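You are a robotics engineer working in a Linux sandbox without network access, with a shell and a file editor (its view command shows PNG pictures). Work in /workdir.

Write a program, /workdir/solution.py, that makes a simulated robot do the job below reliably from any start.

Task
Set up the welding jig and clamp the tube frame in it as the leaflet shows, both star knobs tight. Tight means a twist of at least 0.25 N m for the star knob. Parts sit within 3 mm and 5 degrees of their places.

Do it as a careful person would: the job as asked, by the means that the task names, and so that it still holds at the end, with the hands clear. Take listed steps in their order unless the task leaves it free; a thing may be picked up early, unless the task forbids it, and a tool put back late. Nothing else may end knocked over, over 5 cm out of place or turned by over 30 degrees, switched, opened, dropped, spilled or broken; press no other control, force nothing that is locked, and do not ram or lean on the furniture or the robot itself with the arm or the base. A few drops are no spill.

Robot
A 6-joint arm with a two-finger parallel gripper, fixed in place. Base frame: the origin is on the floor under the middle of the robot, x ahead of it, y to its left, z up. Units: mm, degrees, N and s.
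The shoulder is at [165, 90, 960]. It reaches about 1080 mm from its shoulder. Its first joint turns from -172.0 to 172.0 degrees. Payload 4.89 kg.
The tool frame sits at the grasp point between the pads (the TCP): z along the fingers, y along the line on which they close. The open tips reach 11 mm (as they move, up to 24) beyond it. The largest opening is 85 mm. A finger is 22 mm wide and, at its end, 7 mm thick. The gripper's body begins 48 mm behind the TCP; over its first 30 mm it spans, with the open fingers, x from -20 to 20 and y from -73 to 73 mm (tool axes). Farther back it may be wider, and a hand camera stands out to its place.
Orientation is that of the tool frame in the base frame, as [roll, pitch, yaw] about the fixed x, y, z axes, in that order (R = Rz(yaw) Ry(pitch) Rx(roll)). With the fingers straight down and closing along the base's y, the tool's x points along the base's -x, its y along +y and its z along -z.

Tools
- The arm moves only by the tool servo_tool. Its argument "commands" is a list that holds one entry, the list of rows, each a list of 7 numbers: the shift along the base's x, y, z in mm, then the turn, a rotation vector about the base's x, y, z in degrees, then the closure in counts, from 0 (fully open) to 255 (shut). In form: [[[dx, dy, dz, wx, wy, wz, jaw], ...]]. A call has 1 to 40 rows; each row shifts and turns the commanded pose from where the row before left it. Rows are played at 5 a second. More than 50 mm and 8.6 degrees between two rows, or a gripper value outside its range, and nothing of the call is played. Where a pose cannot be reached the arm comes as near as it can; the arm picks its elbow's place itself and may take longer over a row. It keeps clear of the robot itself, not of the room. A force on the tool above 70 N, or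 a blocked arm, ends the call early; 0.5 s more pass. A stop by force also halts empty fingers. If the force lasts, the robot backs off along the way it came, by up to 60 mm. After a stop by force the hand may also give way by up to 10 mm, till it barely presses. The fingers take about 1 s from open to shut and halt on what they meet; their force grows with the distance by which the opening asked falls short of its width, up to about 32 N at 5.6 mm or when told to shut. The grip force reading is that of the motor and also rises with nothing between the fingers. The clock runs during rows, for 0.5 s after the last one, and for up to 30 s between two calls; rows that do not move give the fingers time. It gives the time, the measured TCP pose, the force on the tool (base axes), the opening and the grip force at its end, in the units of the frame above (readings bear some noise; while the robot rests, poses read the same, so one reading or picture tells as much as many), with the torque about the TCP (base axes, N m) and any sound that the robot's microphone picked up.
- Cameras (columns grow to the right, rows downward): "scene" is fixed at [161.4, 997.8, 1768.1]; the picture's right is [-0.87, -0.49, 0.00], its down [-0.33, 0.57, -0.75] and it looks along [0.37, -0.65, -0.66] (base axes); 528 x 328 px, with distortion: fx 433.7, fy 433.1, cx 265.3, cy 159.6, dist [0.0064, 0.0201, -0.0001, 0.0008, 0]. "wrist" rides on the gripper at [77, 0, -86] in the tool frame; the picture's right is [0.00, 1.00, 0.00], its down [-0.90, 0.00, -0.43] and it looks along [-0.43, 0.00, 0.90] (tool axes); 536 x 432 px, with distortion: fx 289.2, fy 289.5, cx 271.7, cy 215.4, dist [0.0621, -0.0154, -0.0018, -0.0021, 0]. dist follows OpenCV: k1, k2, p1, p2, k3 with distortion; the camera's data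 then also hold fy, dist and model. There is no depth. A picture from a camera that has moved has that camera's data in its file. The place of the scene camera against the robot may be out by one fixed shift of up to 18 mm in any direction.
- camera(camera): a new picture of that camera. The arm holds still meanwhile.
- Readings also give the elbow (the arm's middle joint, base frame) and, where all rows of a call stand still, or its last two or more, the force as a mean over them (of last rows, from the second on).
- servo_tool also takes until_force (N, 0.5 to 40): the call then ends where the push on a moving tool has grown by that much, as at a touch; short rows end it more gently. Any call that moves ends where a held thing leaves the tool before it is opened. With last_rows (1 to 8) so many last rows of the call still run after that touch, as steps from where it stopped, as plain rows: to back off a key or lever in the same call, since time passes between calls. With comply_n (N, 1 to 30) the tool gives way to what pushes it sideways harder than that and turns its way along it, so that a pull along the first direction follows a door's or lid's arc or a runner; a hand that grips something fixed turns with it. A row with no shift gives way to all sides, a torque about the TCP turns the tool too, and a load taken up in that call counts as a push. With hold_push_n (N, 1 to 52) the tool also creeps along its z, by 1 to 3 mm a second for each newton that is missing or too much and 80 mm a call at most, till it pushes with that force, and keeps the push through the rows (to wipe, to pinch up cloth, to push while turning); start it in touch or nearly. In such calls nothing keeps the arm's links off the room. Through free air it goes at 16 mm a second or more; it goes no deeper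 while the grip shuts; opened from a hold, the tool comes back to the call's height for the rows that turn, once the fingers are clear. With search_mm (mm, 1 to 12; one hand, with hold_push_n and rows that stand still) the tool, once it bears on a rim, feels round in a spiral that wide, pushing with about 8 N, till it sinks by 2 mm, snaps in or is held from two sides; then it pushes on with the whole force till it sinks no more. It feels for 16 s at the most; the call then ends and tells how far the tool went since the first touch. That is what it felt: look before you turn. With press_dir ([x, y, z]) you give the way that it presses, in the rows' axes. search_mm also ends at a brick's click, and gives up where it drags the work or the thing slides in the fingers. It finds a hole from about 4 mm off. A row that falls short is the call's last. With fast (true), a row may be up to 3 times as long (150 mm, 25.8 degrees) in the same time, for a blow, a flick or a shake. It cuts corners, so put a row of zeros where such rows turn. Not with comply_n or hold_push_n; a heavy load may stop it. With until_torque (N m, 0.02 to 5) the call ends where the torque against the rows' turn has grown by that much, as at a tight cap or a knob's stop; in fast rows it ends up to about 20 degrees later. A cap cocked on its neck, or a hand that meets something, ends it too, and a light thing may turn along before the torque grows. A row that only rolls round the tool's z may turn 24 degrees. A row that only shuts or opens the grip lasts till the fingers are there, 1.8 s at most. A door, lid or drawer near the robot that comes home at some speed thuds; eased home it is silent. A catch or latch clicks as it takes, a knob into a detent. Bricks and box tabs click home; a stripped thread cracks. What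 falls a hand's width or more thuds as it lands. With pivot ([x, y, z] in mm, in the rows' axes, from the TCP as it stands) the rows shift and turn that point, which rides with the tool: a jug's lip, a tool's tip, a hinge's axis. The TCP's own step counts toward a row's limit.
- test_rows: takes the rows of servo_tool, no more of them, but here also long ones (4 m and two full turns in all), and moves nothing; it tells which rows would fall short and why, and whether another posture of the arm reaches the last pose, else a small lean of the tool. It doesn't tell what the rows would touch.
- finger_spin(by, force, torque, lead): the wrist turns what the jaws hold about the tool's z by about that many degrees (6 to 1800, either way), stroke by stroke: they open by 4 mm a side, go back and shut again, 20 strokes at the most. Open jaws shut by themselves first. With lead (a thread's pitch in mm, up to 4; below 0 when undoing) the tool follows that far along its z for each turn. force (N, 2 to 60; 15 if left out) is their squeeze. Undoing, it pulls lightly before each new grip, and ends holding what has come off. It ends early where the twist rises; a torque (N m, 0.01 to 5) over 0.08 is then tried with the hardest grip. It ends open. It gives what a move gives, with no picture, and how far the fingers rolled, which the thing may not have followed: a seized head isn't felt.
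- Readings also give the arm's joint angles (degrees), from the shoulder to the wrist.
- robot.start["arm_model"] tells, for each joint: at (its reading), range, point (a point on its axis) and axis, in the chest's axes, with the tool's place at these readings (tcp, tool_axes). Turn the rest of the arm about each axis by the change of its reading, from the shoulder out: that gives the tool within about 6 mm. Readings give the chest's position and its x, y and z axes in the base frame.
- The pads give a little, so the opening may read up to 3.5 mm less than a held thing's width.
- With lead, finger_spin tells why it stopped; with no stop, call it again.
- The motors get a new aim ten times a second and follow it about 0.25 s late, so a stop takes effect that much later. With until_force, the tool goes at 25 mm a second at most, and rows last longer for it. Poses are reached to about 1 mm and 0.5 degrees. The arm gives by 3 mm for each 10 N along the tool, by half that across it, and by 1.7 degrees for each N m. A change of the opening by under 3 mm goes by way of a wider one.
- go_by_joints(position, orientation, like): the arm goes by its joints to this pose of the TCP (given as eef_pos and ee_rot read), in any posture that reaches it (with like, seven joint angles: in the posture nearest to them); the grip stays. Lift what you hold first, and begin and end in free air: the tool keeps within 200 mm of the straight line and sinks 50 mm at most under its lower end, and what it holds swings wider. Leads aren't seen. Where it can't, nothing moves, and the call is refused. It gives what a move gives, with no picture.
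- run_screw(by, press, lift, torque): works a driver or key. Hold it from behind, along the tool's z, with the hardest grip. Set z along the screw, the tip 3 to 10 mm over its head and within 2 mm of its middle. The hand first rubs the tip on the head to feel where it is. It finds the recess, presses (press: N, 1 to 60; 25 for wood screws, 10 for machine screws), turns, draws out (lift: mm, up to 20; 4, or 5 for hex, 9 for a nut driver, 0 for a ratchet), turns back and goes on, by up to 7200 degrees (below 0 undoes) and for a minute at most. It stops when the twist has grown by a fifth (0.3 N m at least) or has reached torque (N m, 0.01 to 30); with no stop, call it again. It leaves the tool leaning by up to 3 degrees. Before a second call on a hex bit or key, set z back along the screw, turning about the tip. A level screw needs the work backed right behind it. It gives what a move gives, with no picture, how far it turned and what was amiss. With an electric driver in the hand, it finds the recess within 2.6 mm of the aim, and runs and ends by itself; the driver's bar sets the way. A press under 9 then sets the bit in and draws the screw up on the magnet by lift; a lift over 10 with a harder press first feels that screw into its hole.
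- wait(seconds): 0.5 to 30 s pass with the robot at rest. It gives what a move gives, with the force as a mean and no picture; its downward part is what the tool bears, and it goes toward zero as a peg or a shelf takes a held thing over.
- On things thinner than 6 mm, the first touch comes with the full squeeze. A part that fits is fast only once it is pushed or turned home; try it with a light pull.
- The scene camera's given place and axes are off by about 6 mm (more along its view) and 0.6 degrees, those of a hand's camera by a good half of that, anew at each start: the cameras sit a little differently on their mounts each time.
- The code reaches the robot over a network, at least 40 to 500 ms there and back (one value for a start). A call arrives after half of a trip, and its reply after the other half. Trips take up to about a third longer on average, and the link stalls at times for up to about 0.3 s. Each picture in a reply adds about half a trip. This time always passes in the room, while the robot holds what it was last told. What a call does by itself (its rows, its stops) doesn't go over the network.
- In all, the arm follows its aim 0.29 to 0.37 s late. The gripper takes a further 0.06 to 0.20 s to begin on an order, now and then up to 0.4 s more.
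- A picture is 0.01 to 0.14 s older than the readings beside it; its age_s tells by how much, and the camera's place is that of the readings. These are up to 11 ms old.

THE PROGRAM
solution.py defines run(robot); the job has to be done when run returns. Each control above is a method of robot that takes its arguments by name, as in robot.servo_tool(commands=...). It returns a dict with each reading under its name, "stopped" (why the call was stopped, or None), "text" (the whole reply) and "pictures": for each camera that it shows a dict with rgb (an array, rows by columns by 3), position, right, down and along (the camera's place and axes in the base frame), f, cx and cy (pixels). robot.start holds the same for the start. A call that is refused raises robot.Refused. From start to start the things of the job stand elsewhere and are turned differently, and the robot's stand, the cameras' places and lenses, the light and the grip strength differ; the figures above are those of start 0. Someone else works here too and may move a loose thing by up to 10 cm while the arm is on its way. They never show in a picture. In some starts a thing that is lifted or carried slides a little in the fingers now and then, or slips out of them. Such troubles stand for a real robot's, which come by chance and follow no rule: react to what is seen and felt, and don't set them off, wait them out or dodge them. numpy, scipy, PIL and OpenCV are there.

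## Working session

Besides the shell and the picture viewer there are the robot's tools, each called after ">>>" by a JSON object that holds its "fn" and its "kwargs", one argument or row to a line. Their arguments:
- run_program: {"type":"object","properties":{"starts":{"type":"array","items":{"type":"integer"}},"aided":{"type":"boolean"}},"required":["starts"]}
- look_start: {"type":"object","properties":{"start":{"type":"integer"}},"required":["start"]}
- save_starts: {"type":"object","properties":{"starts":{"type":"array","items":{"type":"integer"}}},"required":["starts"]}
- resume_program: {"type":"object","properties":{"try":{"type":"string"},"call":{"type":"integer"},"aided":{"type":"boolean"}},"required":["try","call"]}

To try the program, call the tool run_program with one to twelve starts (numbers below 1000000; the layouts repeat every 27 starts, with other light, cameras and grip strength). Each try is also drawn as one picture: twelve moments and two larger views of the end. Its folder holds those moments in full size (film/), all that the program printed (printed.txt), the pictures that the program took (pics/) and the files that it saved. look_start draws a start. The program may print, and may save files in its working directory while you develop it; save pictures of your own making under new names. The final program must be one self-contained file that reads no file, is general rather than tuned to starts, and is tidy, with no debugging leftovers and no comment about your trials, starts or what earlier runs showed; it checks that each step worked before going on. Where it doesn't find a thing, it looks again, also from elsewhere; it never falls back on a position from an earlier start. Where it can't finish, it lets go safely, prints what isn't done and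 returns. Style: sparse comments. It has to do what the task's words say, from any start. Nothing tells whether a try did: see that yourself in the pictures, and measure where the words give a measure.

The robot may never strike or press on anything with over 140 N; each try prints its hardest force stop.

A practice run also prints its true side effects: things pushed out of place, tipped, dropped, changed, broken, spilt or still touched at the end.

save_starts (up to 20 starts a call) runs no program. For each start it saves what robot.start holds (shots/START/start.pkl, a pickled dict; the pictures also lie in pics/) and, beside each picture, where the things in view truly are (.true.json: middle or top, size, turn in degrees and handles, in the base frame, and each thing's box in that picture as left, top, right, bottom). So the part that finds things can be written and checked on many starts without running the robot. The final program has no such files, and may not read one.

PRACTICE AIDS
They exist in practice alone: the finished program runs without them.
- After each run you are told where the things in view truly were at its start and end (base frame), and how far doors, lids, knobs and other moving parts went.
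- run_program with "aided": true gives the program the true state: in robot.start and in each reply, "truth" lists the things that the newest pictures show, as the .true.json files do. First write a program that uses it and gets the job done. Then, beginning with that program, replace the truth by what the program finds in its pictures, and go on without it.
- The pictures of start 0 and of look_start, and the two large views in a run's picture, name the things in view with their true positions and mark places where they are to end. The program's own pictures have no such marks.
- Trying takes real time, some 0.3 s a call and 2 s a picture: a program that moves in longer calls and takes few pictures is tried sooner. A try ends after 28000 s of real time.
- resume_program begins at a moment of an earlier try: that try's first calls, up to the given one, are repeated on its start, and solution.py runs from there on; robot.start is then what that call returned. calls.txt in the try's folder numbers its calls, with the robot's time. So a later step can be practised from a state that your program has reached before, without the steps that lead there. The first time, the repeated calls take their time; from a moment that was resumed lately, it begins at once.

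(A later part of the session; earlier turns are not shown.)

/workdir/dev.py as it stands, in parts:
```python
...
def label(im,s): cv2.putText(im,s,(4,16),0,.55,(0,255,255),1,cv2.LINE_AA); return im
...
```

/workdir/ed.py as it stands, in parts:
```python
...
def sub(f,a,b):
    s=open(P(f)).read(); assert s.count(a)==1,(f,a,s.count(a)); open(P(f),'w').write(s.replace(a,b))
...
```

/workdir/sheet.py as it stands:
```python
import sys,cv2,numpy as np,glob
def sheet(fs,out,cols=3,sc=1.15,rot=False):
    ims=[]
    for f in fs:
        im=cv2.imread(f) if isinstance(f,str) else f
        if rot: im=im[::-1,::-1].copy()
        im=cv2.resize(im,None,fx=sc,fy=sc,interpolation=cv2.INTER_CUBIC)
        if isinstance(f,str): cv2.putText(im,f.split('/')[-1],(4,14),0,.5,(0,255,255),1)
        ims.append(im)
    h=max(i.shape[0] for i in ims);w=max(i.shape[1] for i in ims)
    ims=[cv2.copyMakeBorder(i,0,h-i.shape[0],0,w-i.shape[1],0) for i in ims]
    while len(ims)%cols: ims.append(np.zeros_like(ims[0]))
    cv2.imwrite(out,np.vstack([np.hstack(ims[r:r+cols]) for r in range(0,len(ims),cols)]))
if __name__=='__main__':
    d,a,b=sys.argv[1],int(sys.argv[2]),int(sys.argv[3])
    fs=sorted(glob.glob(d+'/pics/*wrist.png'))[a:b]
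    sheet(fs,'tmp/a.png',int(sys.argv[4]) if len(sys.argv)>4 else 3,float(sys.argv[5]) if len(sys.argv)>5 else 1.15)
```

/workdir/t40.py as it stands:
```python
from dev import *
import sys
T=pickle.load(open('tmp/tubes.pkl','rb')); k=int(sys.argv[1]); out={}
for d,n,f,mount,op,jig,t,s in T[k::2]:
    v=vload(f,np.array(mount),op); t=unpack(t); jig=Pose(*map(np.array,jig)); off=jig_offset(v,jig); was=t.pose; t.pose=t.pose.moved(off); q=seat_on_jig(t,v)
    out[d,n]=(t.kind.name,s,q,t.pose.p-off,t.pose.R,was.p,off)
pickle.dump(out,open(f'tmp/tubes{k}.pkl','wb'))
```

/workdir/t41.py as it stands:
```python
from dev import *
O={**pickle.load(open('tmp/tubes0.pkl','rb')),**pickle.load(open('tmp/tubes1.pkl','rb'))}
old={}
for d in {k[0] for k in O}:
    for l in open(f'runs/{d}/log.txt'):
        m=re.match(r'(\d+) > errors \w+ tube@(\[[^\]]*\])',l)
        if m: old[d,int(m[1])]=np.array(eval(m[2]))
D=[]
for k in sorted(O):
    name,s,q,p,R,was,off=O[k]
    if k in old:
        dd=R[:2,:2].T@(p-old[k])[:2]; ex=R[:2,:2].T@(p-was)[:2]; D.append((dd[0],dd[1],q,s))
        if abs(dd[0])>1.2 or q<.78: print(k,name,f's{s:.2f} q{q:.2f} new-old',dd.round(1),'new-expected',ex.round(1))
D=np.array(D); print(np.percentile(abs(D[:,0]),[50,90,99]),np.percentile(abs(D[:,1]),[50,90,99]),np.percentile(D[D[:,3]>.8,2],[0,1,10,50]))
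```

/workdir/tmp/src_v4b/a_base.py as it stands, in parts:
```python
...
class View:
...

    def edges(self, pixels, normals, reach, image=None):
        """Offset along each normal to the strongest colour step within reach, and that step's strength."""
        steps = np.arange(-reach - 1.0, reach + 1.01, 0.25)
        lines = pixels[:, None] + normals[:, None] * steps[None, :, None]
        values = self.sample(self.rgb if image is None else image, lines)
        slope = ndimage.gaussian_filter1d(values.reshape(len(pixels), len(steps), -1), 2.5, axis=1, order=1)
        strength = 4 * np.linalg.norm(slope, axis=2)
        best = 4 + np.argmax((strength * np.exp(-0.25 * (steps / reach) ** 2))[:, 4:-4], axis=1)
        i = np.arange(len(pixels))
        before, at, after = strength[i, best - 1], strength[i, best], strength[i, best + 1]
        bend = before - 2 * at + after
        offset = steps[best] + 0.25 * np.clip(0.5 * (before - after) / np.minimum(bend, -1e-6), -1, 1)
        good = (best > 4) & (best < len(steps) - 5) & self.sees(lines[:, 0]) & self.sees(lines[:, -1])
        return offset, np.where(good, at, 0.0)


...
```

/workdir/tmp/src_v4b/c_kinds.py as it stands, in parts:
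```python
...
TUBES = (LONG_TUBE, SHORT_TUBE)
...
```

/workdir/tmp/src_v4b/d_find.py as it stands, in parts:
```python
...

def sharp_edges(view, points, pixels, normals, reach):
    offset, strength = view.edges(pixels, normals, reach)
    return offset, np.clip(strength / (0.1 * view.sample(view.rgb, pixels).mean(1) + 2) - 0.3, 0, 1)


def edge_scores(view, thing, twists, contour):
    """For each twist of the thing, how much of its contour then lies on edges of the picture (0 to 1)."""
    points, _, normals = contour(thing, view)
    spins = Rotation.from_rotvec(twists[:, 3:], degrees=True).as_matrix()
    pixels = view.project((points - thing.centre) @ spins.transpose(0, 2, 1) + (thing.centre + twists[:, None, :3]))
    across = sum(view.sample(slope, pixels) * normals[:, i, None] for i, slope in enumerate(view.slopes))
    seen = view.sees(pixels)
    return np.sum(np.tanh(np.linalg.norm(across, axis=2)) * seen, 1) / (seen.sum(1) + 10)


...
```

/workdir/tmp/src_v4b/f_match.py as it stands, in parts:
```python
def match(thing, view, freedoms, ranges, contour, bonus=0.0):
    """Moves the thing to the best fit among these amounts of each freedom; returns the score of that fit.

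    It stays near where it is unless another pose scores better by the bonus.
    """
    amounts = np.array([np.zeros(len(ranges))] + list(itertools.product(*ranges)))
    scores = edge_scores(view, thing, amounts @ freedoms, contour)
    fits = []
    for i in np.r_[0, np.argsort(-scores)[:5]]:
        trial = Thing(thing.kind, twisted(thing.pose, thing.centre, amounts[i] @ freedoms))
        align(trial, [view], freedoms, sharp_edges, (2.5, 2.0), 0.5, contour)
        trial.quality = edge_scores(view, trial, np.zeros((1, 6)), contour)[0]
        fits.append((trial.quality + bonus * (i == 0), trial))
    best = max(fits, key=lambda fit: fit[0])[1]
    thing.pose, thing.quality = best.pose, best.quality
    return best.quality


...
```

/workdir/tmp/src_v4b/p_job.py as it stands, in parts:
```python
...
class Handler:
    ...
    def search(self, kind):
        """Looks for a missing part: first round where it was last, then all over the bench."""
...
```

```bash
cd /workdir && export OMP_NUM_THREADS=1; cat ed.py; python - <<'E'
from ed import *
sub('a_base.py','''    def edges(self, pixels, normals, reach, image=None):
        """Offset along each normal to the strongest colour step within reach, and that step's strength."""''','''    def edges(self, pixels, normals, reach, image=None, steepest=np.inf):
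        """Offset along each normal to the strongest colour step within reach, and that step's strength.

        With steepest at 0, only steps from light to dark count.
        """''')
sub('a_base.py','strength = 4 * np.linalg.norm(slope, axis=2)','strength = 4 * np.linalg.norm(np.minimum(slope, steepest), axis=2)')
sub('d_find.py','''def sharp_edges(view, points, pixels, normals, reach):
    offset, strength = view.edges(pixels, normals, reach)''','''def sharp_edges(view, points, pixels, normals, reach, steepest=np.inf):
    offset, strength = view.edges(pixels, normals, reach, steepest=steepest)''')
sub('d_find.py','def edge_scores(view, thing, twists, contour):','def edge_scores(view, thing, twists, contour, steepest=np.inf):')
sub('d_find.py','np.tanh(np.linalg.norm(across, axis=2))','np.tanh(np.linalg.norm(np.minimum(across, steepest), axis=2))')
sub('f_match.py','''    It stays near where it is unless another pose scores better by the bonus.
    """
''','''    It stays near where it is unless another pose scores better by the bonus. A tube's top is lighter than what
    borders it, which tells its end from its neighbour's across the mitre.
    """
    steepest = 0.0 if thing.kind in TUBES else np.inf
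''')
sub('f_match.py','amounts @ freedoms, contour)\n    fits','amounts @ freedoms, contour, steepest)\n    fits')
sub('f_match.py','freedoms, sharp_edges, (2.5','freedoms, functools.partial(sharp_edges, steepest=steepest), (2.5')
sub('f_match.py','np.zeros((1, 6)), contour)[0]','np.zeros((1, 6)), contour, steepest)[0]')
E
timeout 550 python t40.py 0 & timeout 550 python t40.py 1; wait; python t41.py
```

```text
def P(f): return '/workdir/'+(f if f.startswith(('dev','build','summ')) else 'src/'+f)
def sub(f,a,b):
    s=open(P(f)).read(); assert s.count(a)==1,(f,a,s.count(a)); open(P(f),'w').write(s.replace(a,b))
def between(f,a,b,new):
    s=open(P(f)).read(); i=s.index(a); j=s.index(b,i) if b else len(s); open(P(f),'w').write(s[:i]+new+s[j:])
('014_start11', 267) short tube s0.89 q0.84 new-old [1.4 0.1] new-expected [0.5 0.6]
('014_start11', 311) long tube s0.94 q0.90 new-old [2.3 0.1] new-expected [0.2 0.2]
('014_start11', 325) long tube s0.90 q0.90 new-old [2.9 0. ] new-expected [2.  0.3]
('014_start11', 329) short tube s0.92 q0.90 new-old [1.5 0.2] new-expected [1.4 0.1]
('014_start11', 545) long tube s0.91 q0.90 new-old [2.7 0.1] new-expected [3.1 0. ]
('014_start11', 669) long tube s0.82 q0.82 new-old [2.6 0. ] new-expected [ 2.7 -0.1]
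('014_start11', 727) long tube s0.83 q0.82 new-old [2.6 0.1] new-expected [2.6 0.1]
('014_start13', 482) short tube s0.92 q0.90 new-old [-1.6  0.6] new-expected [-1.7  0.5]
('014_start13', 574) short tube s0.92 q0.90 new-old [-1.3  0.6] new-expected [-1.4  0.6]
('014_start13', 670) short tube s0.92 q0.89 new-old [-1.5  0.6] new-expected [-1.3  0.7]
('014_start14', 259) short tube s0.92 q0.88 new-old [2.  0.1] new-expected [0.2 0.9]
('014_start14', 319) short tube s0.91 q0.90 new-old [-1.8  0.6] new-expected [-1.4  1.2]
('014_start15', 324) short tube s0.92 q0.86 new-old [1.9 0.3] new-expected [ 0.1 -0.4]
('014_start16', 420) short tube s0.92 q0.88 new-old [1.7 0.1] new-expected [-0.1  0.4]
('014_start16', 430) short tube s0.86 q0.85 new-old [ 3.1 -0. ] new-expected [1.7 0.5]
('014_start16', 475) short tube s0.87 q0.85 new-old [2.9 0.1] new-expected [2.7 0. ]
('014_start16', 555) short tube s0.86 q0.86 new-old [ 4.4 -0.2] new-expected [ 4.2 -0.2]
('014_start16', 557) short tube s0.87 q0.87 new-old [ 4.4 -0.2] new-expected [ 4.5 -0.3]
('014_start16', 660) short tube s0.87 q0.87 new-old [ 3.9 -0.2] new-expected [ 3.9 -0.1]
('014_start16', 662) short tube s0.87 q0.87 new-old [ 4.1 -0.2] new-expected [ 4.1 -0.2]
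('014_start16', 736) short tube s0.87 q0.86 new-old [ 4.4 -0.2] new-expected [ 4.4 -0.3]
('014_start17', 271) short tube s0.87 q0.85 new-old [ 2.3 -0. ] new-expected [ 1.  -0.3]
('014_start17', 314) short tube s0.87 q0.85 new-old [2.3 0.1] new-expected [ 2.1 -0.1]
('014_start17', 455) short tube s0.87 q0.85 new-old [2.4 0. ] new-expected [2.3 0.1]
('014_start17', 457) short tube s0.92 q0.89 new-old [-1.7  0.3] new-expected [-0.8  0.1]
('014_start17', 553) short tube s0.87 q0.85 new-old [ 2.3 -0.1] new-expected [2.3 0. ]
('014_start17', 556) short tube s0.92 q0.88 new-old [-1.4  0.3] new-expected [-1.3  0.4]
('014_start17', 612) short tube s0.87 q0.85 new-old [ 2.3 -0.1] new-expected [ 2.3 -0. ]
('014_start17', 614) short tube s0.92 q0.89 new-old [-1.6  0.3] new-expected [-1.5  0.4]
('014_start20', 355) short tube s0.91 q0.88 new-old [-2.4  0.3] new-expected [-0.6 -0.3]
('014_start20', 369) short tube s0.90 q0.89 new-old [-1.2 -0. ] new-expected [-2.2 -0.3]
('014_start21', 279) short tube s0.88 q0.85 new-old [-2.1  0. ] new-expected [-0.9 -0.2]
('014_start21', 287) short tube s0.88 q0.85 new-old [-2.2 -0. ] new-expected [-1.9  0. ]
('014_start21', 365) short tube s0.89 q0.85 new-old [-2.2  0. ] new-expected [-2.1  0.1]
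('014_start5', 303) short tube s0.92 q0.88 new-old [-1.2  0.4] new-expected [-1.1  0.4]
('014_start6', 299) short tube s0.91 q0.90 new-old [-1.5  0.1] new-expected [-1.1  0.4]
('014_start6', 311) short tube s0.91 q0.90 new-old [-1.8  0.1] new-expected [-1.3  0.2]
('014_start6', 558) short tube s0.92 q0.92 new-old [2.5 0.2] new-expected [-0.6  0.7]
('014_start6', 560) short tube s0.92 q0.92 new-old [1.9 0.3] new-expected [1.8 0.3]
('014_start6', 562) short tube s0.92 q0.92 new-old [2.  0.1] new-expected [1.9 0.3]
('014_start6', 564) short tube s0.91 q0.90 new-old [-1.7  0.2] new-expected [-1.6  0.2]
('014_start6', 678) long tube s0.86 q0.81 new-old [-1.8  0.1] new-expected [ 0.  -0.1]
('014_start6', 684) short tube s0.92 q0.92 new-old [1.4 0.2] new-expected [1.8 0.1]
('014_start6', 686) short tube s0.92 q0.92 new-old [1.7 0.2] new-expected [1.4 0.1]
('014_start6', 688) short tube s0.92 q0.92 new-old [1.9 0.2] new-expected [1.7 0.2]
('014_start6', 691) short tube s0.91 q0.90 new-old [-1.7  0.2] new-expected [-1.8  0.2]
('014_start6', 740) long tube s0.86 q0.81 new-old [-1.6  0. ] new-expected [-1.7  0. ]
('014_start6', 744) short tube s0.92 q0.92 new-old [1.9 0.1] new-expected [1.9 0.1]
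('014_start6', 746) short tube s0.91 q0.90 new-old [-1.7  0.2] new-expected [-1.7  0.1]
('015_start28', 387) short tube s0.92 q0.89 new-old [-2.2  0.1] new-expected [ 0.  -0.1]
('015_start28', 404) short tube s0.89 q0.88 new-old [-1.3 -0.1] new-expected [-1.9 -0.2]
('015_start28', 413) short tube s0.88 q0.88 new-old [-2.5  0. ] new-expected [-1.6 -0.1]
('015_start28', 498) short tube s0.87 q0.88 new-old [-3.   0.1] new-expected [-2.2  0.1]
('015_start28', 580) short tube s0.87 q0.88 new-old [-2.7  0.1] new-expected [-2.4  0.1]
('015_start28', 682) short tube s0.87 q0.88 new-old [-3.6  0. ] new-expected [-3.7  0. ]
('015_start29', 437) long tube s0.94 q0.92 new-old [-1.9  0.2] new-expected [-0.6  0. ]
('015_start29', 520) long tube s0.94 q0.92 new-old [-1.7  0.2] new-expected [-1.4  0.3]
('015_start29', 598) long tube s0.86 q0.82 new-old [2.2 0.1] new-expected [ 0.1 -0.2]
('015_start29', 600) long tube s0.86 q0.83 new-old [-1.6  0.1] new-expected [-1.6 -0. ]
('015_start29', 604) short tube s0.92 q0.88 new-old [-2.1  0. ] new-expected [-0.7  0.1]
('015_start29', 606) short tube s0.92 q0.86 new-old [-1.5  0.1] new-expected [-1.8  0.1]
('015_start29', 685) long tube s0.86 q0.84 new-old [1.7 0.1] new-expected [1.8 0.1]
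('015_start29', 687) long tube s0.86 q0.84 new-old [-1.7  0.1] new-expected [-1.6  0.1]
('015_start30', 475) short tube s0.92 q0.92 new-old [-1.8  0.6] new-expected [-1.8  0.6]
('015_start30', 620) short tube s0.92 q0.91 new-old [-1.4  0.4] new-expected [-1.5  0.4]
('015_start37', 344) short tube s0.92 q0.87 new-old [1.8 0.2] new-expected [-0.1  1. ]
('015_start37', 354) short tube s0.87 q0.85 new-old [ 2.5 -0. ] new-expected [1.6 0.5]
('015_start37', 416) short tube s0.87 q0.85 new-old [2.4 0. ] new-expected [ 2.3 -0. ]
('015_start37', 520) short tube s0.87 q0.86 new-old [2.2 0. ] new-expected [ 2.5 -0.1]
('015_start37', 608) short tube s0.87 q0.85 new-old [ 2.3 -0.1] new-expected [2.1 0.1]
('015_start37', 701) short tube s0.87 q0.86 new-old [ 2.4 -0. ] new-expected [ 2.3 -0. ]
('016_start23', 340) short tube s0.92 q0.83 new-old [1.3 0.1] new-expected [0.7 0.3]
('016_start23', 374) long tube s0.94 q0.94 new-old [1.8 0.7] new-expected [1.2 0.5]
('016_start23', 376) short tube s0.91 q0.84 new-old [1.3 0.2] new-expected [0.9 0.3]
('016_start24', 292) short tube s0.91 q0.84 new-old [1.5 0.2] new-expected [0.4 0.6]
('016_start24', 345) long tube s0.95 q0.92 new-old [1.9 0.1] new-expected [0.  0.2]
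('016_start24', 350) short tube s0.91 q0.85 new-old [1.7 0.2] new-expected [1.3 0.2]
('016_start24', 432) long tube s0.94 q0.93 new-old [1.4 0.1] new-expected [1.3 0.1]
('016_start24', 436) short tube s0.91 q0.84 new-old [1.5 0.2] new-expected [1.5 0.2]
('016_start24', 563) long tube s0.86 q0.81 new-old [1.7 0.1] new-expected [ 1.6 -0.1]
('016_start24', 567) short tube s0.90 q0.84 new-old [1.5 0.3] new-expected [1.5 0.3]
('016_start24', 623) short tube s0.90 q0.84 new-old [1.5 0.2] new-expected [1.5 0.2]
('016_start25', 458) long tube s0.93 q0.92 new-old [-1.5  0.2] new-expected [-0.2  0.1]
('016_start25', 551) long tube s0.85 q0.83 new-old [-1.7  0.1] new-expected [-1.2 -0. ]
('016_start26', 173) long tube s0.58 q0.38 new-old [-40.4   8.7] new-expected [-20.1   6.6]
('016_start26', 180) long tube s0.56 q0.36 new-old [20.8  6.5] new-expected [19.8  8.3]
('016_start26', 316) short tube s0.92 q0.88 new-old [-2.7  0. ] new-expected [-0.6  0.3]
('016_start26', 325) short tube s0.89 q0.89 new-old [-2.6  0.1] new-expected [-1.9 -0. ]
('016_start26', 333) short tube s0.89 q0.89 new-old [-2.6  0.1] new-expected [-2.4  0. ]
('016_start26', 507) short tube s0.89 q0.89 new-old [-2.7  0. ] new-expected [-2.7 -0. ]
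('016_start26', 664) short tube s0.90 q0.89 new-old [-2.7  0. ] new-expected [-2.8 -0. ]
('016_start26', 747) short tube s0.89 q0.89 new-old [-2.7  0.1] new-expected [-2.6  0.1]
('016_start31', 256) short tube s0.92 q0.87 new-old [2.  0.2] new-expected [0.1 0.1]
('016_start31', 265) short tube s0.88 q0.86 new-old [4.5 0.1] new-expected [2.  0.5]
('016_start31', 277) short tube s0.92 q0.92 new-old [-1.7 -0.2] new-expected [2.1 0.6]
('016_start31', 378) short tube s0.92 q0.91 new-old [1.7 0.3] new-expected [-0.2 -0. ]
('016_start31', 387) short tube s0.87 q0.86 new-old [ 3.9 -0.1] new-expected [1.7 0.4]
('016_start31', 469) short tube s0.87 q0.87 new-old [ 5.6 -0.1] new-expected [ 5.1 -0.1]
('016_start31', 471) short tube s0.88 q0.87 new-old [ 5.4 -0.3] new-expected [ 5.4 -0.2]
('016_start31', 473) short tube s0.87 q0.88 new-old [ 5.6 -0.1] new-expected [ 5.6 -0.3]
('016_start31', 567) long tube s0.83 q0.77 new-old [-0.2 -0.1] new-expected [-0.1 -0.2]
('016_start31', 571) short tube s0.87 q0.88 new-old [ 5.6 -0.1] new-expected [ 5.5 -0.1]
('016_start31', 573) short tube s0.87 q0.88 new-old [ 5.5 -0.1] new-expected [ 5.5 -0.1]
('016_start31', 575) short tube s0.87 q0.87 new-old [ 5.7 -0.1] new-expected [ 5.6 -0.2]
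('016_start31', 577) short tube s0.88 q0.87 new-old [ 5.4 -0.2] new-expected [5.5 0. ]
('016_start31', 652) long tube s0.84 q0.78 new-old [ 0.1 -0. ] new-expected [-0.  -0.1]
('016_start31', 818) long tube s0.84 q0.78 new-old [ 0.2 -0. ] new-expected [ 0.2 -0.1]
('016_start33', 345) short tube s0.90 q0.84 new-old [-2.2  0. ] new-expected [-0.7 -0.3]
('016_start33', 353) short tube s0.90 q0.85 new-old [-2.5  0.1] new-expected [-2.2  0.1]
('016_start33', 452) short tube s0.90 q0.87 new-old [-2.3  0.1] new-expected [-2.4  0.2]
('016_start33', 626) short tube s0.90 q0.86 new-old [-2.4  0.1] new-expected [-2.4  0.1]
('016_start33', 699) short tube s0.90 q0.85 new-old [-2.3  0.1] new-expected [-2.4  0. ]
('016_start34', 309) short tube s0.92 q0.88 new-old [1.9 0.3] new-expected [0.6 0.5]
('016_start34', 424) short tube s0.89 q0.85 new-old [1.8 0.3] new-expected [1.7 0.3]
('016_start34', 426) short tube s0.92 q0.88 new-old [-1.5  0.3] new-expected [-1.1  0.2]
('016_start35', 267) short tube s0.92 q0.88 new-old [2.4 0.2] new-expected [-0.2  0.8]
('016_start35', 276) short tube s0.87 q0.86 new-old [ 3.6 -0.1] new-expected [1.6 0.5]
('016_start35', 312) long tube s0.91 q0.88 new-old [ 1.4 -0.1] new-expected [ 0.5 -0. ]
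('016_start35', 316) short tube s0.87 q0.87 new-old [ 4.9 -0.2] new-expected [ 4.6 -0.2]
('016_start35', 330) short tube s0.87 q0.88 new-old [5.  0.1] new-expected [3.4 0.7]
('016_start35', 446) long tube s0.67 q0.33 new-old [  0.6 -12.9] new-expected [19.6 -6. ]
('016_start35', 453) long tube s0.65 q0.35 new-old [-0.7  6.1] new-expected [-1.  6.]
('016_start35', 460) long tube s0.65 q0.39 new-old [-1.8  5.6] new-expected [-2.2  5.8]
('016_start35', 467) long tube s0.65 q0.38 new-old [0.1 5.8] new-expected [-0.6  5.8]
('016_start36', 553) long tube s0.86 q0.83 new-old [1.5 0.1] new-expected [-0.1 -0.3]
('016_start38', 279) short tube s0.92 q0.88 new-old [-1.4  0.5] new-expected [-0.9  0.7]
('016_start38', 324) short tube s0.92 q0.89 new-old [-1.6  0.6] new-expected [-1.5  0.5]
('016_start38', 471) short tube s0.92 q0.89 new-old [-2.2  0.8] new-expected [-1.9  0.9]
('016_start39', 307) short tube s0.91 q0.88 new-old [1.4 0.2] new-expected [0.8 0.1]
('016_start39', 406) short tube s0.91 q0.87 new-old [1.4 0.1] new-expected [1.5 0. ]
[0.14888123 2.14277195 5.4673149 ] [0.05385251 0.22086224 1.48705198] [0.77402079 0.80234621 0.83102702 0.89768879]
```

```bash
cd /workdir && ls runs/016_start23/pics | head -4; ls runs/016_start23/film | head -20; head -c 600 runs/016_start23/calls.txt; cat exptail.py | head -60; cat build.py; grep -n "WORK_AREA\|class Trouble\|class Missing" -A1 src/a_base.py src/b_plate.py; grep -n "def hand_blocks" -A16 src/a_base.py
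```

```text
000_scene.json
000_scene.png
000_wrist.json
000_wrist.png
00_0s.png
01_55s.png
02_129s.png
03_223s.png
04_314s.png
05_503s.png
06_695s.png
07_1008s.png
08_1189s.png
09_1524s.png
10_1812s.png
11_2199s.png
1 2.1 s servo_tool
2 2.2 s camera
3 4.0 s servo_tool
4 4.0 s camera
5 9.1 s servo_tool
6 9.2 s camera
7 11.9 s servo_tool
8 12.0 s camera
9 14.9 s servo_tool
10 15.0 s camera
11 18.0 s servo_tool
12 18.0 s camera
13 20.8 s servo_tool
14 20.9 s camera
15 25.4 s servo_tool
16 25.5 s camera
17 29.3 s servo_tool
18 29.3 s camera
19 31.1 s servo_tool
20 31.2 s camera
21 34.1 s servo_tool
22 34.2 s camera
23 36.1 s servo_tool
24 36.2 s camera
25 38.5 s servo_tool
26 40.0 s wait
27 40.1 s camera
28 42.2 s servo_tool
29 42.2 s camera
30 44.2 s servo_tool
31 45.8 s wait
32 45.8 s camera
33 48.7 s servo
_SETUP = {}
def _lay(job, what):
    N = dict(sto=STOP, lon=LONG_TUBE, sho=SHORT_TUBE, loc=LOCATOR, bar=BARREL, cla=CLAMP, was=WASHER, kno=KNOB)
    kind, how = N[what[:3]], what[3:]; P, B = job.planner, job.bench
    thing = min((t for t in B.loose if t.kind is kind and t.upright), key=lambda t: np.linalg.norm(t.centre - job.arm.base))
    if how == 'w':
        for side, y in itertools.product((1, -1), (0, 60, -60, 110, -110)):
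            place = B.jig @ Pose(np.array([side * 140.0, y, 3.0]), turn(UP, 90))
            if min(Thing(kind, place.moved(-38 * UP)).gap(o.cloud(), 30) for o in B.loose + [B.rack] if o is not thing) > 5 and P.plan(thing, place, True):
                plan = job.take(thing, place, True); job.travel(plan.put.moved(30 * UP)); job.arm.go(plan.put, step=5); job.withdraw(plan.open_to_leave)
                t = Thing(kind, place); B.loose.append(t); return job.study(t)
        return _REC.say('SETUP FAILED', what)
    rests = {'+': [turn(X, 58)], '-': [turn(X, -58)], '1': kind.rests[1:2], '2': kind.rests[2:3], '3': [kind.rests[1], kind.rests[-1]]}[how]
    for rest in rests:
        place = P.cheapest(thing, P.free_places(thing, rest, 2), 18)
        if not place: return _REC.say('SETUP FAILED', what)
        job.shift(thing, place)
        thing = min((t for t in B.loose if t.kind is kind), key=lambda t: np.linalg.norm(t.centre - place.p))
_do = Job.do
def _do_after_setup(self):
    global _JOB
    _JOB = self
    key = int(abs(sum(_REC.r.start['pictures']['scene']['position'])) * 10 + .5)
    for what in _SETUP.get(key, '').split():
        _REC.say('INJECT', what)
        try: _lay(self, what)
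        except Trouble as e:
            _REC.say('SETUP FAILED', what, e)
            try: self.recover()
            except Trouble: pass
    _REC.say('INJECT done')
    return _do(self)
Job.do = _do_after_setup
# build.py            -> clean solution;  build.py dev -> with recorder;  build.py dev RUN CALL -> resume state
import glob,sys,pickle,base64
src=''.join(open(f).read() for f in sorted(glob.glob('/workdir/src/[a-z]_*.py')))
a=sys.argv[1:]
if a:
    tail=open('/workdir/devtail.py').read()
    if len(a)>2:
        R=pickle.load(open(f'/workdir/runs/{a[1]}/rec.pkl','rb')); n=int(a[2])
        tail=tail.replace('_RESUME = None','_RESUME = _pk.loads(_b64.b64decode(%r))'%base64.b64encode(pickle.dumps(dict(n=n,state=R['states'][n],start=R['start']))))
    import os
    if os.environ.get('INJECT'):
        import json
        N=dict(sto='stop pin',lon='long tube',sho='short tube',loc='locating pin',bar='hinge barrel',cla='bridge clamp',was='washer',kno='star knob')
        key=lambda s:int(abs(sum(pickle.load(open(f'/workdir/shots/{s}/start.pkl','rb'))['pictures']['scene']['position']))*10+.5)
        I={(key(s) if s!='seed' else s):({N[k]:v for k,v in d.items()} if s!='seed' else d) for s,d in eval(os.environ['INJECT']).items()}
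        tail=tail.replace('_INJECT = {}','_INJECT = '+repr(I))
    if os.environ.get('SETUP'):
        key=lambda s:int(abs(sum(pickle.load(open(f'/workdir/shots/{s}/start.pkl','rb'))['pictures']['scene']['position']))*10+.5)
        tail+=open('/workdir/exptail.py').read().replace('_SETUP = {}','_SETUP = '+repr({key(s):v for s,v in eval(os.environ['SETUP']).items()}))
    src+=tail
open('/workdir/solution.py','w').write(src)
src/a_base.py:26:WORK_AREA = ((-196.0, 400.0), (-680.0, 680.0))
src/a_base.py-27-HOLES = [r + str(c) for r in ROWS for c in range(1, 8) if r + str(c) not in STUDS]
--
src/a_base.py:30:class Trouble(Exception):
src/a_base.py-31-    """A step could not be done."""
--
src/a_base.py:34:class Missing(Trouble):
src/a_base.py-35-    """A part is nowhere on the bench."""
112:def hand_blocks(opening):
113-    """Convex blocks, in the tool frame, that together cover the fingers and the gripper's body."""
114-    w, tip = opening / 2, tip_reach(opening)
115-    blocks = []
116-    for s in (-1, 1):
117-        pad = box((-11, 11), (s * w, s * (w + 7)), (tip,))
118-        root = box((-11, 11), (s * w, s * (w + 14)), (tip - 38,))
119-        joint = box((-14, 14), (s * (w - 1), s * (w + 31)), (tip - 44, tip - 56))
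120-        knuckle = box((-20, 20), (s * 6, s * 73), (-70, -85))
121-        blocks += [np.vstack([pad, root]), np.vstack([root, joint]), np.vstack([joint, knuckle])]
122-    return blocks + [box((-20, 20), (-32, 32), (-48, -85))]
123-
124-
125-class View:
126-    """One picture of the wrist camera, with its pose corrected by the calibrated mount error."""
127-
128-    def __init__(self, picture, mount, opening):
```

```bash
cd /workdir && awk '$1>=686 && $1<=700' runs/016_start26/log.txt | sed 's/, /,/g' | cut -c1-900 | grep -e finge -e unscrew -e reject -e '> grip' -e set_down; awk '$1>=660 && $1<=688' runs/016_start26/log.txt | sed 's/, /,/g' | grep -v -e 'n2 d' -e ' cam$'| cut -c1-700 | tail -32
```

```text
688 > reject star knob@[550.6,150.2,832.2]
688 > unscrew star knob@[550.6,150.2,832.2]
688 > grip star knob@[550.6,150.2,832.2] plan(c0.3 t0,0 w37 o51,45)
692 finge n0 d[0.0,0.0,0.0] j0 by=-1800 lead=-1.5 force=30 -> t1774 [549.8,149.8,859.8] [179.8,0.0,-30.3] F[0.9,-0.2,-0.6] M[0.0,0.0,0.02] o40.0 it has come off its thread and is still held 'time: 1773.9\neef_pos: [549.8,149.8,859.8]\nee_rot: [179.8,0.0,-30.3]\nforce: [0.9,-0.2,-0.6]\nmoment: [0.0,0.0,0.02]\nopening: 40.0\ngrip_force: 20.5\njoint angles: [1.9,15.0,0.0,118.3,133.2,90.2,-147.7]\nelbow: [169.4,11.9,1372.1]\nchest position: [-0.0,0.0,960.1]\nchest axes: [[1.0,0.0,0.0],[0.0,1.0,0.0],[0.0,0.0,1.0]]\nfingers rolled: -330.0\nstrokes: 3\nstopped: it has come off its thread and is still held'
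693 ! reject the star knob does not sit in its place
694 > set_down plan(c0.0 t0,0 w40 o40,48)
700 < set_down star knob@[660.3,-179.9,753.2]
668 > choose star knob [550.6,150.2,819.2]
668 < choose star knob@[723.9,159.6,753.2]q0.99
668 > take star knob@[723.9,159.6,753.2]q0.99 [550.6,150.2,819.2]
668 > inspect star knob@[723.9,159.6,753.2]q0.99 [723.9,159.6,849.6]
669 servo n9 d[218.8,108.9,-153.0] j1  -> t1676 [724.5,160.1,848.7] [-179.9,-0.3,-169.6] F[-0.2,-0.9,0.1] M[-0.03,0.0,0.02] o85.1 
670 < observe []
670 > grip star knob@[724.0,160.0,753.2]q0.99 plan(c0.3 t0,0 w37 o51,45)
671 servo n3 d[-0.5,-0.0,0.3] j101  -> t1678 [724.3,159.9,848.8] [-179.9,-0.2,-169.6] F[0.0,0.3,-0.6] M[-0.03,0.0,-0.01] o51.3 
672 servo n15 d[-0.4,-0.1,-74.7] j101 until_force=6 -> t1682 [723.7,159.5,775.0] [179.8,0.1,-170.1] F[0.0,-0.5,0.6] M[0.0,-0.01,-0.01] o51.3 
677 < grip True
677 < take plan(c0.3 t0,0 w37 o51,45)
677 > insert plan(c0.3 t0,0 w37 o51,45)
678 servo n16 d[-173.6,-9.7,107.0] j253  -> t1692 [549.5,150.4,880.8] [179.9,0.0,179.9] F[0.5,-1.0,0.5] M[0.0,-0.02,0.01] o35.9 
678 > aim_load plan(c0.3 t0,0 w37 o51,45)
679 < seat_in_fingers [1.4,0.0,47.5]
679 < jig_offset [-0.12,0.06,0.0]
679 < aim_load [551.7,150.3,866.7]
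679 > lower [551.7,150.3,866.7] 10 12
680 servo n1 d[1.4,-0.2,-4.6] j253 until_force=8 -> t1694 [551.0,150.2,876.1] [-179.8,0.2,179.9] F[-0.1,0.3,-0.8] M[0.02,-0.02,-0.03] o35.9 
681 servo n9 d[0.2,-0.3,-21.7] j253 until_force=8 -> t1696 [551.3,149.9,872.5] [-179.8,0.3,180.0] F[0.9,-0.1,1.8] M[-0.05,0.04,0.0] o35.9 stopped in row 5: the force on the tool changed by as much as was asked; the commanded pose now lies on the row's line,as far along as the tool got
681 < lower 6.06
681 < insert [551.7,150.3,866.7]
681 > tighten [551.7,150.3,866.7]
682 finge n0 d[0.0,0.0,0.0] j0 by=1800 lead=1.5 force=15 torque=0.45 -> t1731 [548.4,151.4,874.7] [-179.7,0.7,-150.1] F[0.0,-0.7,-0.6] M[0.02,0.0,-0.01] o0.0 the grip shut on nothing 'time: 1731.4\neef_pos: [548.4,151.4,874.7]\nee_rot: [-179.7,0.7,-150.1]\nforce: [0.0,-0.7,-0.6]\nmean force: [-0.04,-0.27,0.95]\nmoment: [0.02,0.0,-0.01]\nopening: 0.0\ngrip_force: 16.7\njoint angles: [2.0,13.0,0.0,118.3,132.1,89.9,-27.9]\nelbow: [154.2,8.1,1375.0]\nchest position: [-0.0,0.0,960.1]\nchest axes: [[1.0,0.0,0.0],[0.0,1.0,0.0],[0.0,0.0,1.0]]\nfingers rolled: 330.0\nstrokes: 3\nstopped: the grip shut on nothing'
683 finge n0 d[0.0,0.0,0.0] j0 by=1800 lead=1.5 force=15 torque=0.45 -> t1734 [548.4,151.4,874.7] [-179.7,0.7,-150.1] F[-0.5,-0.2,0.0] M[0.0,0.0,0.01] o0.0 the jaws are shut,and hold nothing 'time: 1733.8\neef_pos: [548.4,151.4,874.7]\nee_rot: [-179.7,0.7,-150.1]\nforce: [-0.5,-0.2,0.0]\nmean force: [-0.02,0.13,0.28]\nmoment: [0.0,0.0,0.01]\nopening: 0.0\ngrip_force: 17.5\njoint angles: [2.0,13.0,0.0,118.3,132.1,89.9,-27.9]\nelbow: [154.2,8.1,1375.0]\nchest position: [-0.0,0.0,960.1]\nchest axes: [[1.0,0.0,0.0],[0.0,1.0,0.0],[0.0,0.0,1.0]]\nfingers rolled: 0.0\nstrokes: 0\nstopped: the jaws are shut,and hold nothing'
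684 finge n0 d[0.0,0.0,0.0] j0 by=1800 lead=1.5 force=15 torque=0.45 -> t1736 [548.4,151.4,874.7] [-179.7,0.7,-150.1] F[-0.7,-1.0,0.3] M[-0.01,0.03,0.04] o0.0 the jaws are shut,and hold nothing 'time: 1736.0\neef_pos: [548.4,151.4,874.7]\nee_rot: [-179.7,0.7,-150.1]\nforce: [-0.7,-1.0,0.3]\nmean force: [-0.07,-0.05,0.22]\nmoment: [-0.01,0.03,0.04]\nopening: 0.0\ngrip_force: 17.4\njoint angles: [2.0,13.0,0.0,118.3,132.1,89.9,-27.9]\nelbow: [154.2,8.1,1375.0]\nchest position: [-0.0,0.0,960.1]\nchest axes: [[1.0,0.0,0.0],[0.0,1.0,0.0],[0.0,0.0,1.0]]\nfingers rolled: 0.0\nstrokes: 0\nstopped: the jaws are shut,and hold nothing'
685 finge n0 d[0.0,0.0,0.0] j0 by=1800 lead=1.5 force=15 torque=0.45 -> t1738 [548.4,151.4,874.7] [-179.7,0.7,-150.1] F[-0.3,1.5,0.3] M[0.0,-0.02,-0.04] o0.0 the jaws are shut,and hold nothing 'time: 1738.3\neef_pos: [548.4,151.4,874.7]\nee_rot: [-179.7,0.7,-150.1]\nforce: [-0.3,1.5,0.3]\nmean force: [0.12,0.11,0.1]\nmoment: [0.0,-0.02,-0.04]\nopening: 0.0\ngrip_force: 17.0\njoint angles: [2.0,13.0,0.0,118.3,132.1,89.9,-27.9]\nelbow: [154.2,8.1,1375.0]\nchest position: [-0.0,0.0,960.1]\nchest axes: [[1.0,0.0,0.0],[0.0,1.0,0.0],[0.0,0.0,1.0]]\nfingers rolled: 0.0\nstrokes: 0\nstopped: the jaws are shut,and hold nothing'
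685 < tighten False
687 servo n4 d[-0.4,-0.0,30.0] j101  -> t1742 [548.0,151.1,904.6] [-179.7,0.7,-150.0] F[0.5,-0.5,0.0] M[-0.03,-0.04,0.02] o51.1 
688 > reject star knob@[550.6,150.2,832.2]
688 > unscrew star knob@[550.6,150.2,832.2]
688 > grip star knob@[550.6,150.2,832.2] plan(c0.3 t0,0 w37 o51,45)
```

```bash
cd /workdir && python - <<'E'
import glob,re,collections,numpy as np
S=collections.defaultdict(list)
for f in sorted(glob.glob('runs/01[2-6]_*/log.txt')):
    kind=None; cur=None
    for l in open(f):
        n,_,r=l.strip().partition(' ')
        if r.startswith('> mount'): kind=r[8:].split(' [')[0]
        if r.startswith('< seat_in_fingers'):
            p=eval(r[18:]); S[kind].append(p); cur=(f[5:16],n,p)
        if kind=='star knob' and r.startswith('finge') and 'by=1800' in r and cur:
            m=re.search(r'rolled: ([-\d.]+)',r); w=re.search(r'stopped: ([^\']*)',r); cur+=(m[1],w and w[1][:28],re.search(r'-> t\d+ (\[[^\]]*\])',r)[1].split(',')[2])
        if r.startswith('< tighten') and (abs(cur[2][0])>1.5 or abs(cur[2][2]-27.5)>3 or 'False' in r): print(cur,r)
for k,v in S.items():
    v=np.array(v); print(k,len(v),np.median(v,0), 'off:',[x.tolist() for x in v if abs(x[2]-np.median(v[:,2]))>5][:14])
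E
```

```text
('013_start12', '673', [1.9, 0.0, 34.0], '1050.0', None, ' 855.6]', '664.0', 'the twist at the wrist rose ', ' 853.5]') < tighten True
('013_start12', '717', [-0.0, 0.0, 35.1], '1050.0', None, ' 857.0]', '664.0', 'the twist at the wrist rose ', ' 854.7]') < tighten True
('013_start22', '553', [0.4, 0.0, 35.1], '1060.0', None, ' 858.9]', '665.0', 'the twist at the wrist rose ', ' 857.0]') < tighten True
('013_start22', '574', [1.0, 0.0, 34.4], '1050.0', None, ' 856.7]', '665.0', 'the twist at the wrist rose ', ' 854.5]') < tighten True
('013_start4/', '515', [1.5, 0.0, 34.4], '1060.0', None, ' 857.3]', '666.0', 'the twist at the wrist rose ', ' 856.1]') < tighten True
('013_start4/', '558', [1.5, -0.0, 34.7], '1050.0', None, ' 857.7]', '666.0', 'the twist at the wrist rose ', ' 855.8]') < tighten True
('013_start7/', '542', [0.7, 0.0, 33.6], '1050.0', None, ' 856.7]', '816.0', 'the twist at the wrist rose ', ' 855.3]') < tighten True
('013_start7/', '559', [0.3, -0.0, 34.3], '1060.0', None, ' 858.4]', '663.0', 'the twist at the wrist rose ', ' 856.4]') < tighten True
('013_start8/', '650', [0.3, 0.0, 33.8], '1050.0', None, ' 857.5]', '663.0', 'the twist at the wrist rose ', ' 856.7]') < tighten True
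('013_start8/', '700', [1.3, 0.0, 33.6], '1040.0', None, ' 857.3]', '663.0', 'the twist at the wrist rose ', ' 856.2]') < tighten True
('013_start9/', '493', [1.5, -0.0, 34.5], '870.0', None, ' 861.8]', '842.0', 'the twist at the wrist rose ', ' 859.0]') < tighten True
('013_start9/', '538', [1.6, -0.0, 33.6], '1040.0', None, ' 859.7]', '662.0', 'the twist at the wrist rose ', ' 858.0]') < tighten True
('014_start11', '693', [1.0, 0.0, 33.8], '1050.0', None, ' 857.3]', '663.0', 'the twist at the wrist rose ', ' 854.0]') < tighten True
('014_start11', '715', [-0.1, 0.0, 34.2], '1040.0', None, ' 858.1]', '663.0', 'the twist at the wrist rose ', ' 856.9]') < tighten True
('014_start13', '811', [-0.4, 0.0, 34.7], '1050.0', None, ' 857.9]', '665.0', 'the twist at the wrist rose ', ' 856.0]') < tighten True
('014_start14', '573', [0.5, 0.0, 34.4], '1050.0', None, ' 857.7]', '663.0', 'the twist at the wrist rose ', ' 854.6]') < tighten True
('014_start14', '617', [-0.1, 0.0, 33.1], '1050.0', None, ' 856.6]', '663.0', 'the twist at the wrist rose ', ' 855.3]') < tighten True
('014_start16', '675', [1.2, 0.0, 34.2], '1040.0', None, ' 857.1]', '667.0', 'the twist at the wrist rose ', ' 856.0]') < tighten True
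('014_start16', '717', [0.0, 0.0, 33.8], '1050.0', None, ' 856.8]', '667.0', 'the twist at the wrist rose ', ' 855.6]') < tighten True
('014_start17', '574', [1.0, 0.0, 34.4], '1050.0', None, ' 858.0]', '666.0', 'the twist at the wrist rose ', ' 855.4]') < tighten True
('014_start17', '596', [1.0, 0.0, 35.1], '1060.0', None, ' 857.9]', '666.0', 'the twist at the wrist rose ', ' 855.8]') < tighten True
('014_start5/', '543', [0.9, -0.0, 35.1], '1050.0', None, ' 858.8]', '666.0', 'the twist at the wrist rose ', ' 856.1]') < tighten True
('014_start5/', '612', [1.2, 0.0, 35.0], '1060.0', None, ' 857.9]', '666.0', 'the twist at the wrist rose ', ' 856.1]') < tighten True
('014_start6/', '708', [-0.1, -0.0, 35.6], '1050.0', None, ' 859.1]', '666.0', 'the twist at the wrist rose ', ' 856.7]') < tighten True
('014_start6/', '730', [3.4, 0.0, 34.1], '1050.0', None, ' 860.8]', '666.0', 'the twist at the wrist rose ', ' 859.0]') < tighten True
('015_start28', '593', [1.5, -0.0, 33.8], '1050.0', None, ' 857.4]', '668.0', 'the twist at the wrist rose ', ' 855.6]') < tighten True
('015_start28', '661', [1.6, 0.0, 34.7], '1050.0', None, ' 859.5]', '667.0', 'the twist at the wrist rose ', ' 857.8]') < tighten True
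('015_start29', '639', [1.1, -0.0, 33.8], '1060.0', None, ' 858.2]', '664.0', 'the twist at the wrist rose ', ' 856.0]') < tighten True
('015_start29', '674', [1.4, 0.0, 33.8], '1050.0', None, ' 858.5]', '664.0', 'the twist at the wrist rose ', ' 857.7]') < tighten True
('015_start30', '581', [1.1, -0.0, 33.7], '1060.0', None, ' 855.8]', '663.0', 'the twist at the wrist rose ', ' 854.2]') < tighten True
('015_start30', '605', [0.2, -0.0, 34.6], '1050.0', None, ' 857.9]', '663.0', 'the twist at the wrist rose ', ' 856.0]') < tighten True
('015_start37', '645', [0.8, 0.0, 34.4], '1050.0', None, ' 858.1]', '663.0', 'the twist at the wrist rose ', ' 856.2]') < tighten True
('015_start37', '682', [1.2, -0.0, 33.9], '1060.0', None, ' 856.6]', '766.0', 'the twist at the wrist rose ', ' 854.9]') < tighten True
('016_start23', '639', [-4.3, -0.0, 34.3], '1050.0', None, ' 857.1]', '662.0', 'the twist at the wrist rose ', ' 855.1]') < tighten True
('016_start24', '584', [0.4, -0.0, 34.7], '1050.0', None, ' 857.3]', '664.0', 'the twist at the wrist rose ', ' 854.7]') < tighten True
('016_start24', '607', [0.2, 0.0, 34.7], '1050.0', None, ' 858.6]', '664.0', 'the twist at the wrist rose ', ' 856.8]') < tighten True
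('016_start25', '588', [1.5, 0.0, 34.7], '1050.0', None, ' 859.7]', '741.0', 'the twist at the wrist rose ', ' 858.9]') < tighten True
('016_start26', '679', [1.4, 0.0, 47.5], '330.0', 'the grip shut on nothing', ' 874.7]', '0.0', 'the jaws are shut, and hold ', ' 874.7]', '0.0', 'the jaws are shut, and hold ', ' 874.7]', '0.0', 'the jaws are shut, and hold ', ' 874.7]') < tighten False
('016_start26', '713', [1.1, -0.0, 34.8], '1050.0', None, ' 858.4]', '665.0', 'the twist at the wrist rose ', ' 856.4]') < tighten True
('016_start26', '730', [0.6, 0.0, 34.9], '1050.0', None, ' 857.9]', '664.0', 'the twist at the wrist rose ', ' 855.4]') < tighten True
('016_start31', '743', [0.1, 0.0, 34.5], '1060.0', None, ' 857.4]', '667.0', 'the twist at the wrist rose ', ' 855.8]') < tighten True
('016_start31', '807', [0.2, 0.0, 34.8], '1050.0', None, ' 858.5]', '667.0', 'the twist at the wrist rose ', ' 857.1]') < tighten True
('016_start32', '790', [-0.1, 0.0, 34.0], '1050.0', None, ' 858.1]', '666.0', 'the twist at the wrist rose ', ' 856.3]') < tighten True
('016_start32', '836', [0.5, 0.0, 33.9], '1060.0', None, ' 856.4]', '666.0', 'the twist at the wrist rose ', ' 854.6]') < tighten True
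('016_start33', '656', [0.6, -0.0, 34.2], '1050.0', None, ' 857.8]', '667.0', 'the twist at the wrist rose ', ' 856.2]') < tighten True
('016_start33', '680', [0.4, 0.0, 34.2], '1050.0', None, ' 857.7]', '666.0', 'the twist at the wrist rose ', ' 856.6]') < tighten True
('016_start36', '614', [0.7, -0.0, 34.9], '1050.0', None, ' 858.6]', '666.0', 'the twist at the wrist rose ', ' 856.8]') < tighten True
('016_start39', '556', [0.7, 0.0, 34.7], '1050.0', None, ' 857.1]', '665.0', 'the twist at the wrist rose ', ' 854.8]') < tighten True
('016_start39', '657', [0.9, -0.0, 34.6], '1050.0', None, ' 856.9]', '665.0', 'the twist at the wrist rose ', ' 854.6]') < tighten TrueTraceback (most recent call last):
  File "<stdin>", line 14, in <module>
ValueError: setting an array element with a sequence. The requested array has an inhomogeneous shape after 1 dimensions. The detected shape was (332,) + inhomogeneous part.
```

```bash
cd /workdir && rm -f tmp/a.png; python - <<'E'
from dev import *
ims=[label(cv2.imread(glob.glob(f'shots/{k}/pics/*scene.png')[0]),str(k)) for k in (34,6,15,17,21,3,12,9,26)]
sheet(ims,'tmp/a.png',3,1.25)
E
```

```text
(no output)
```

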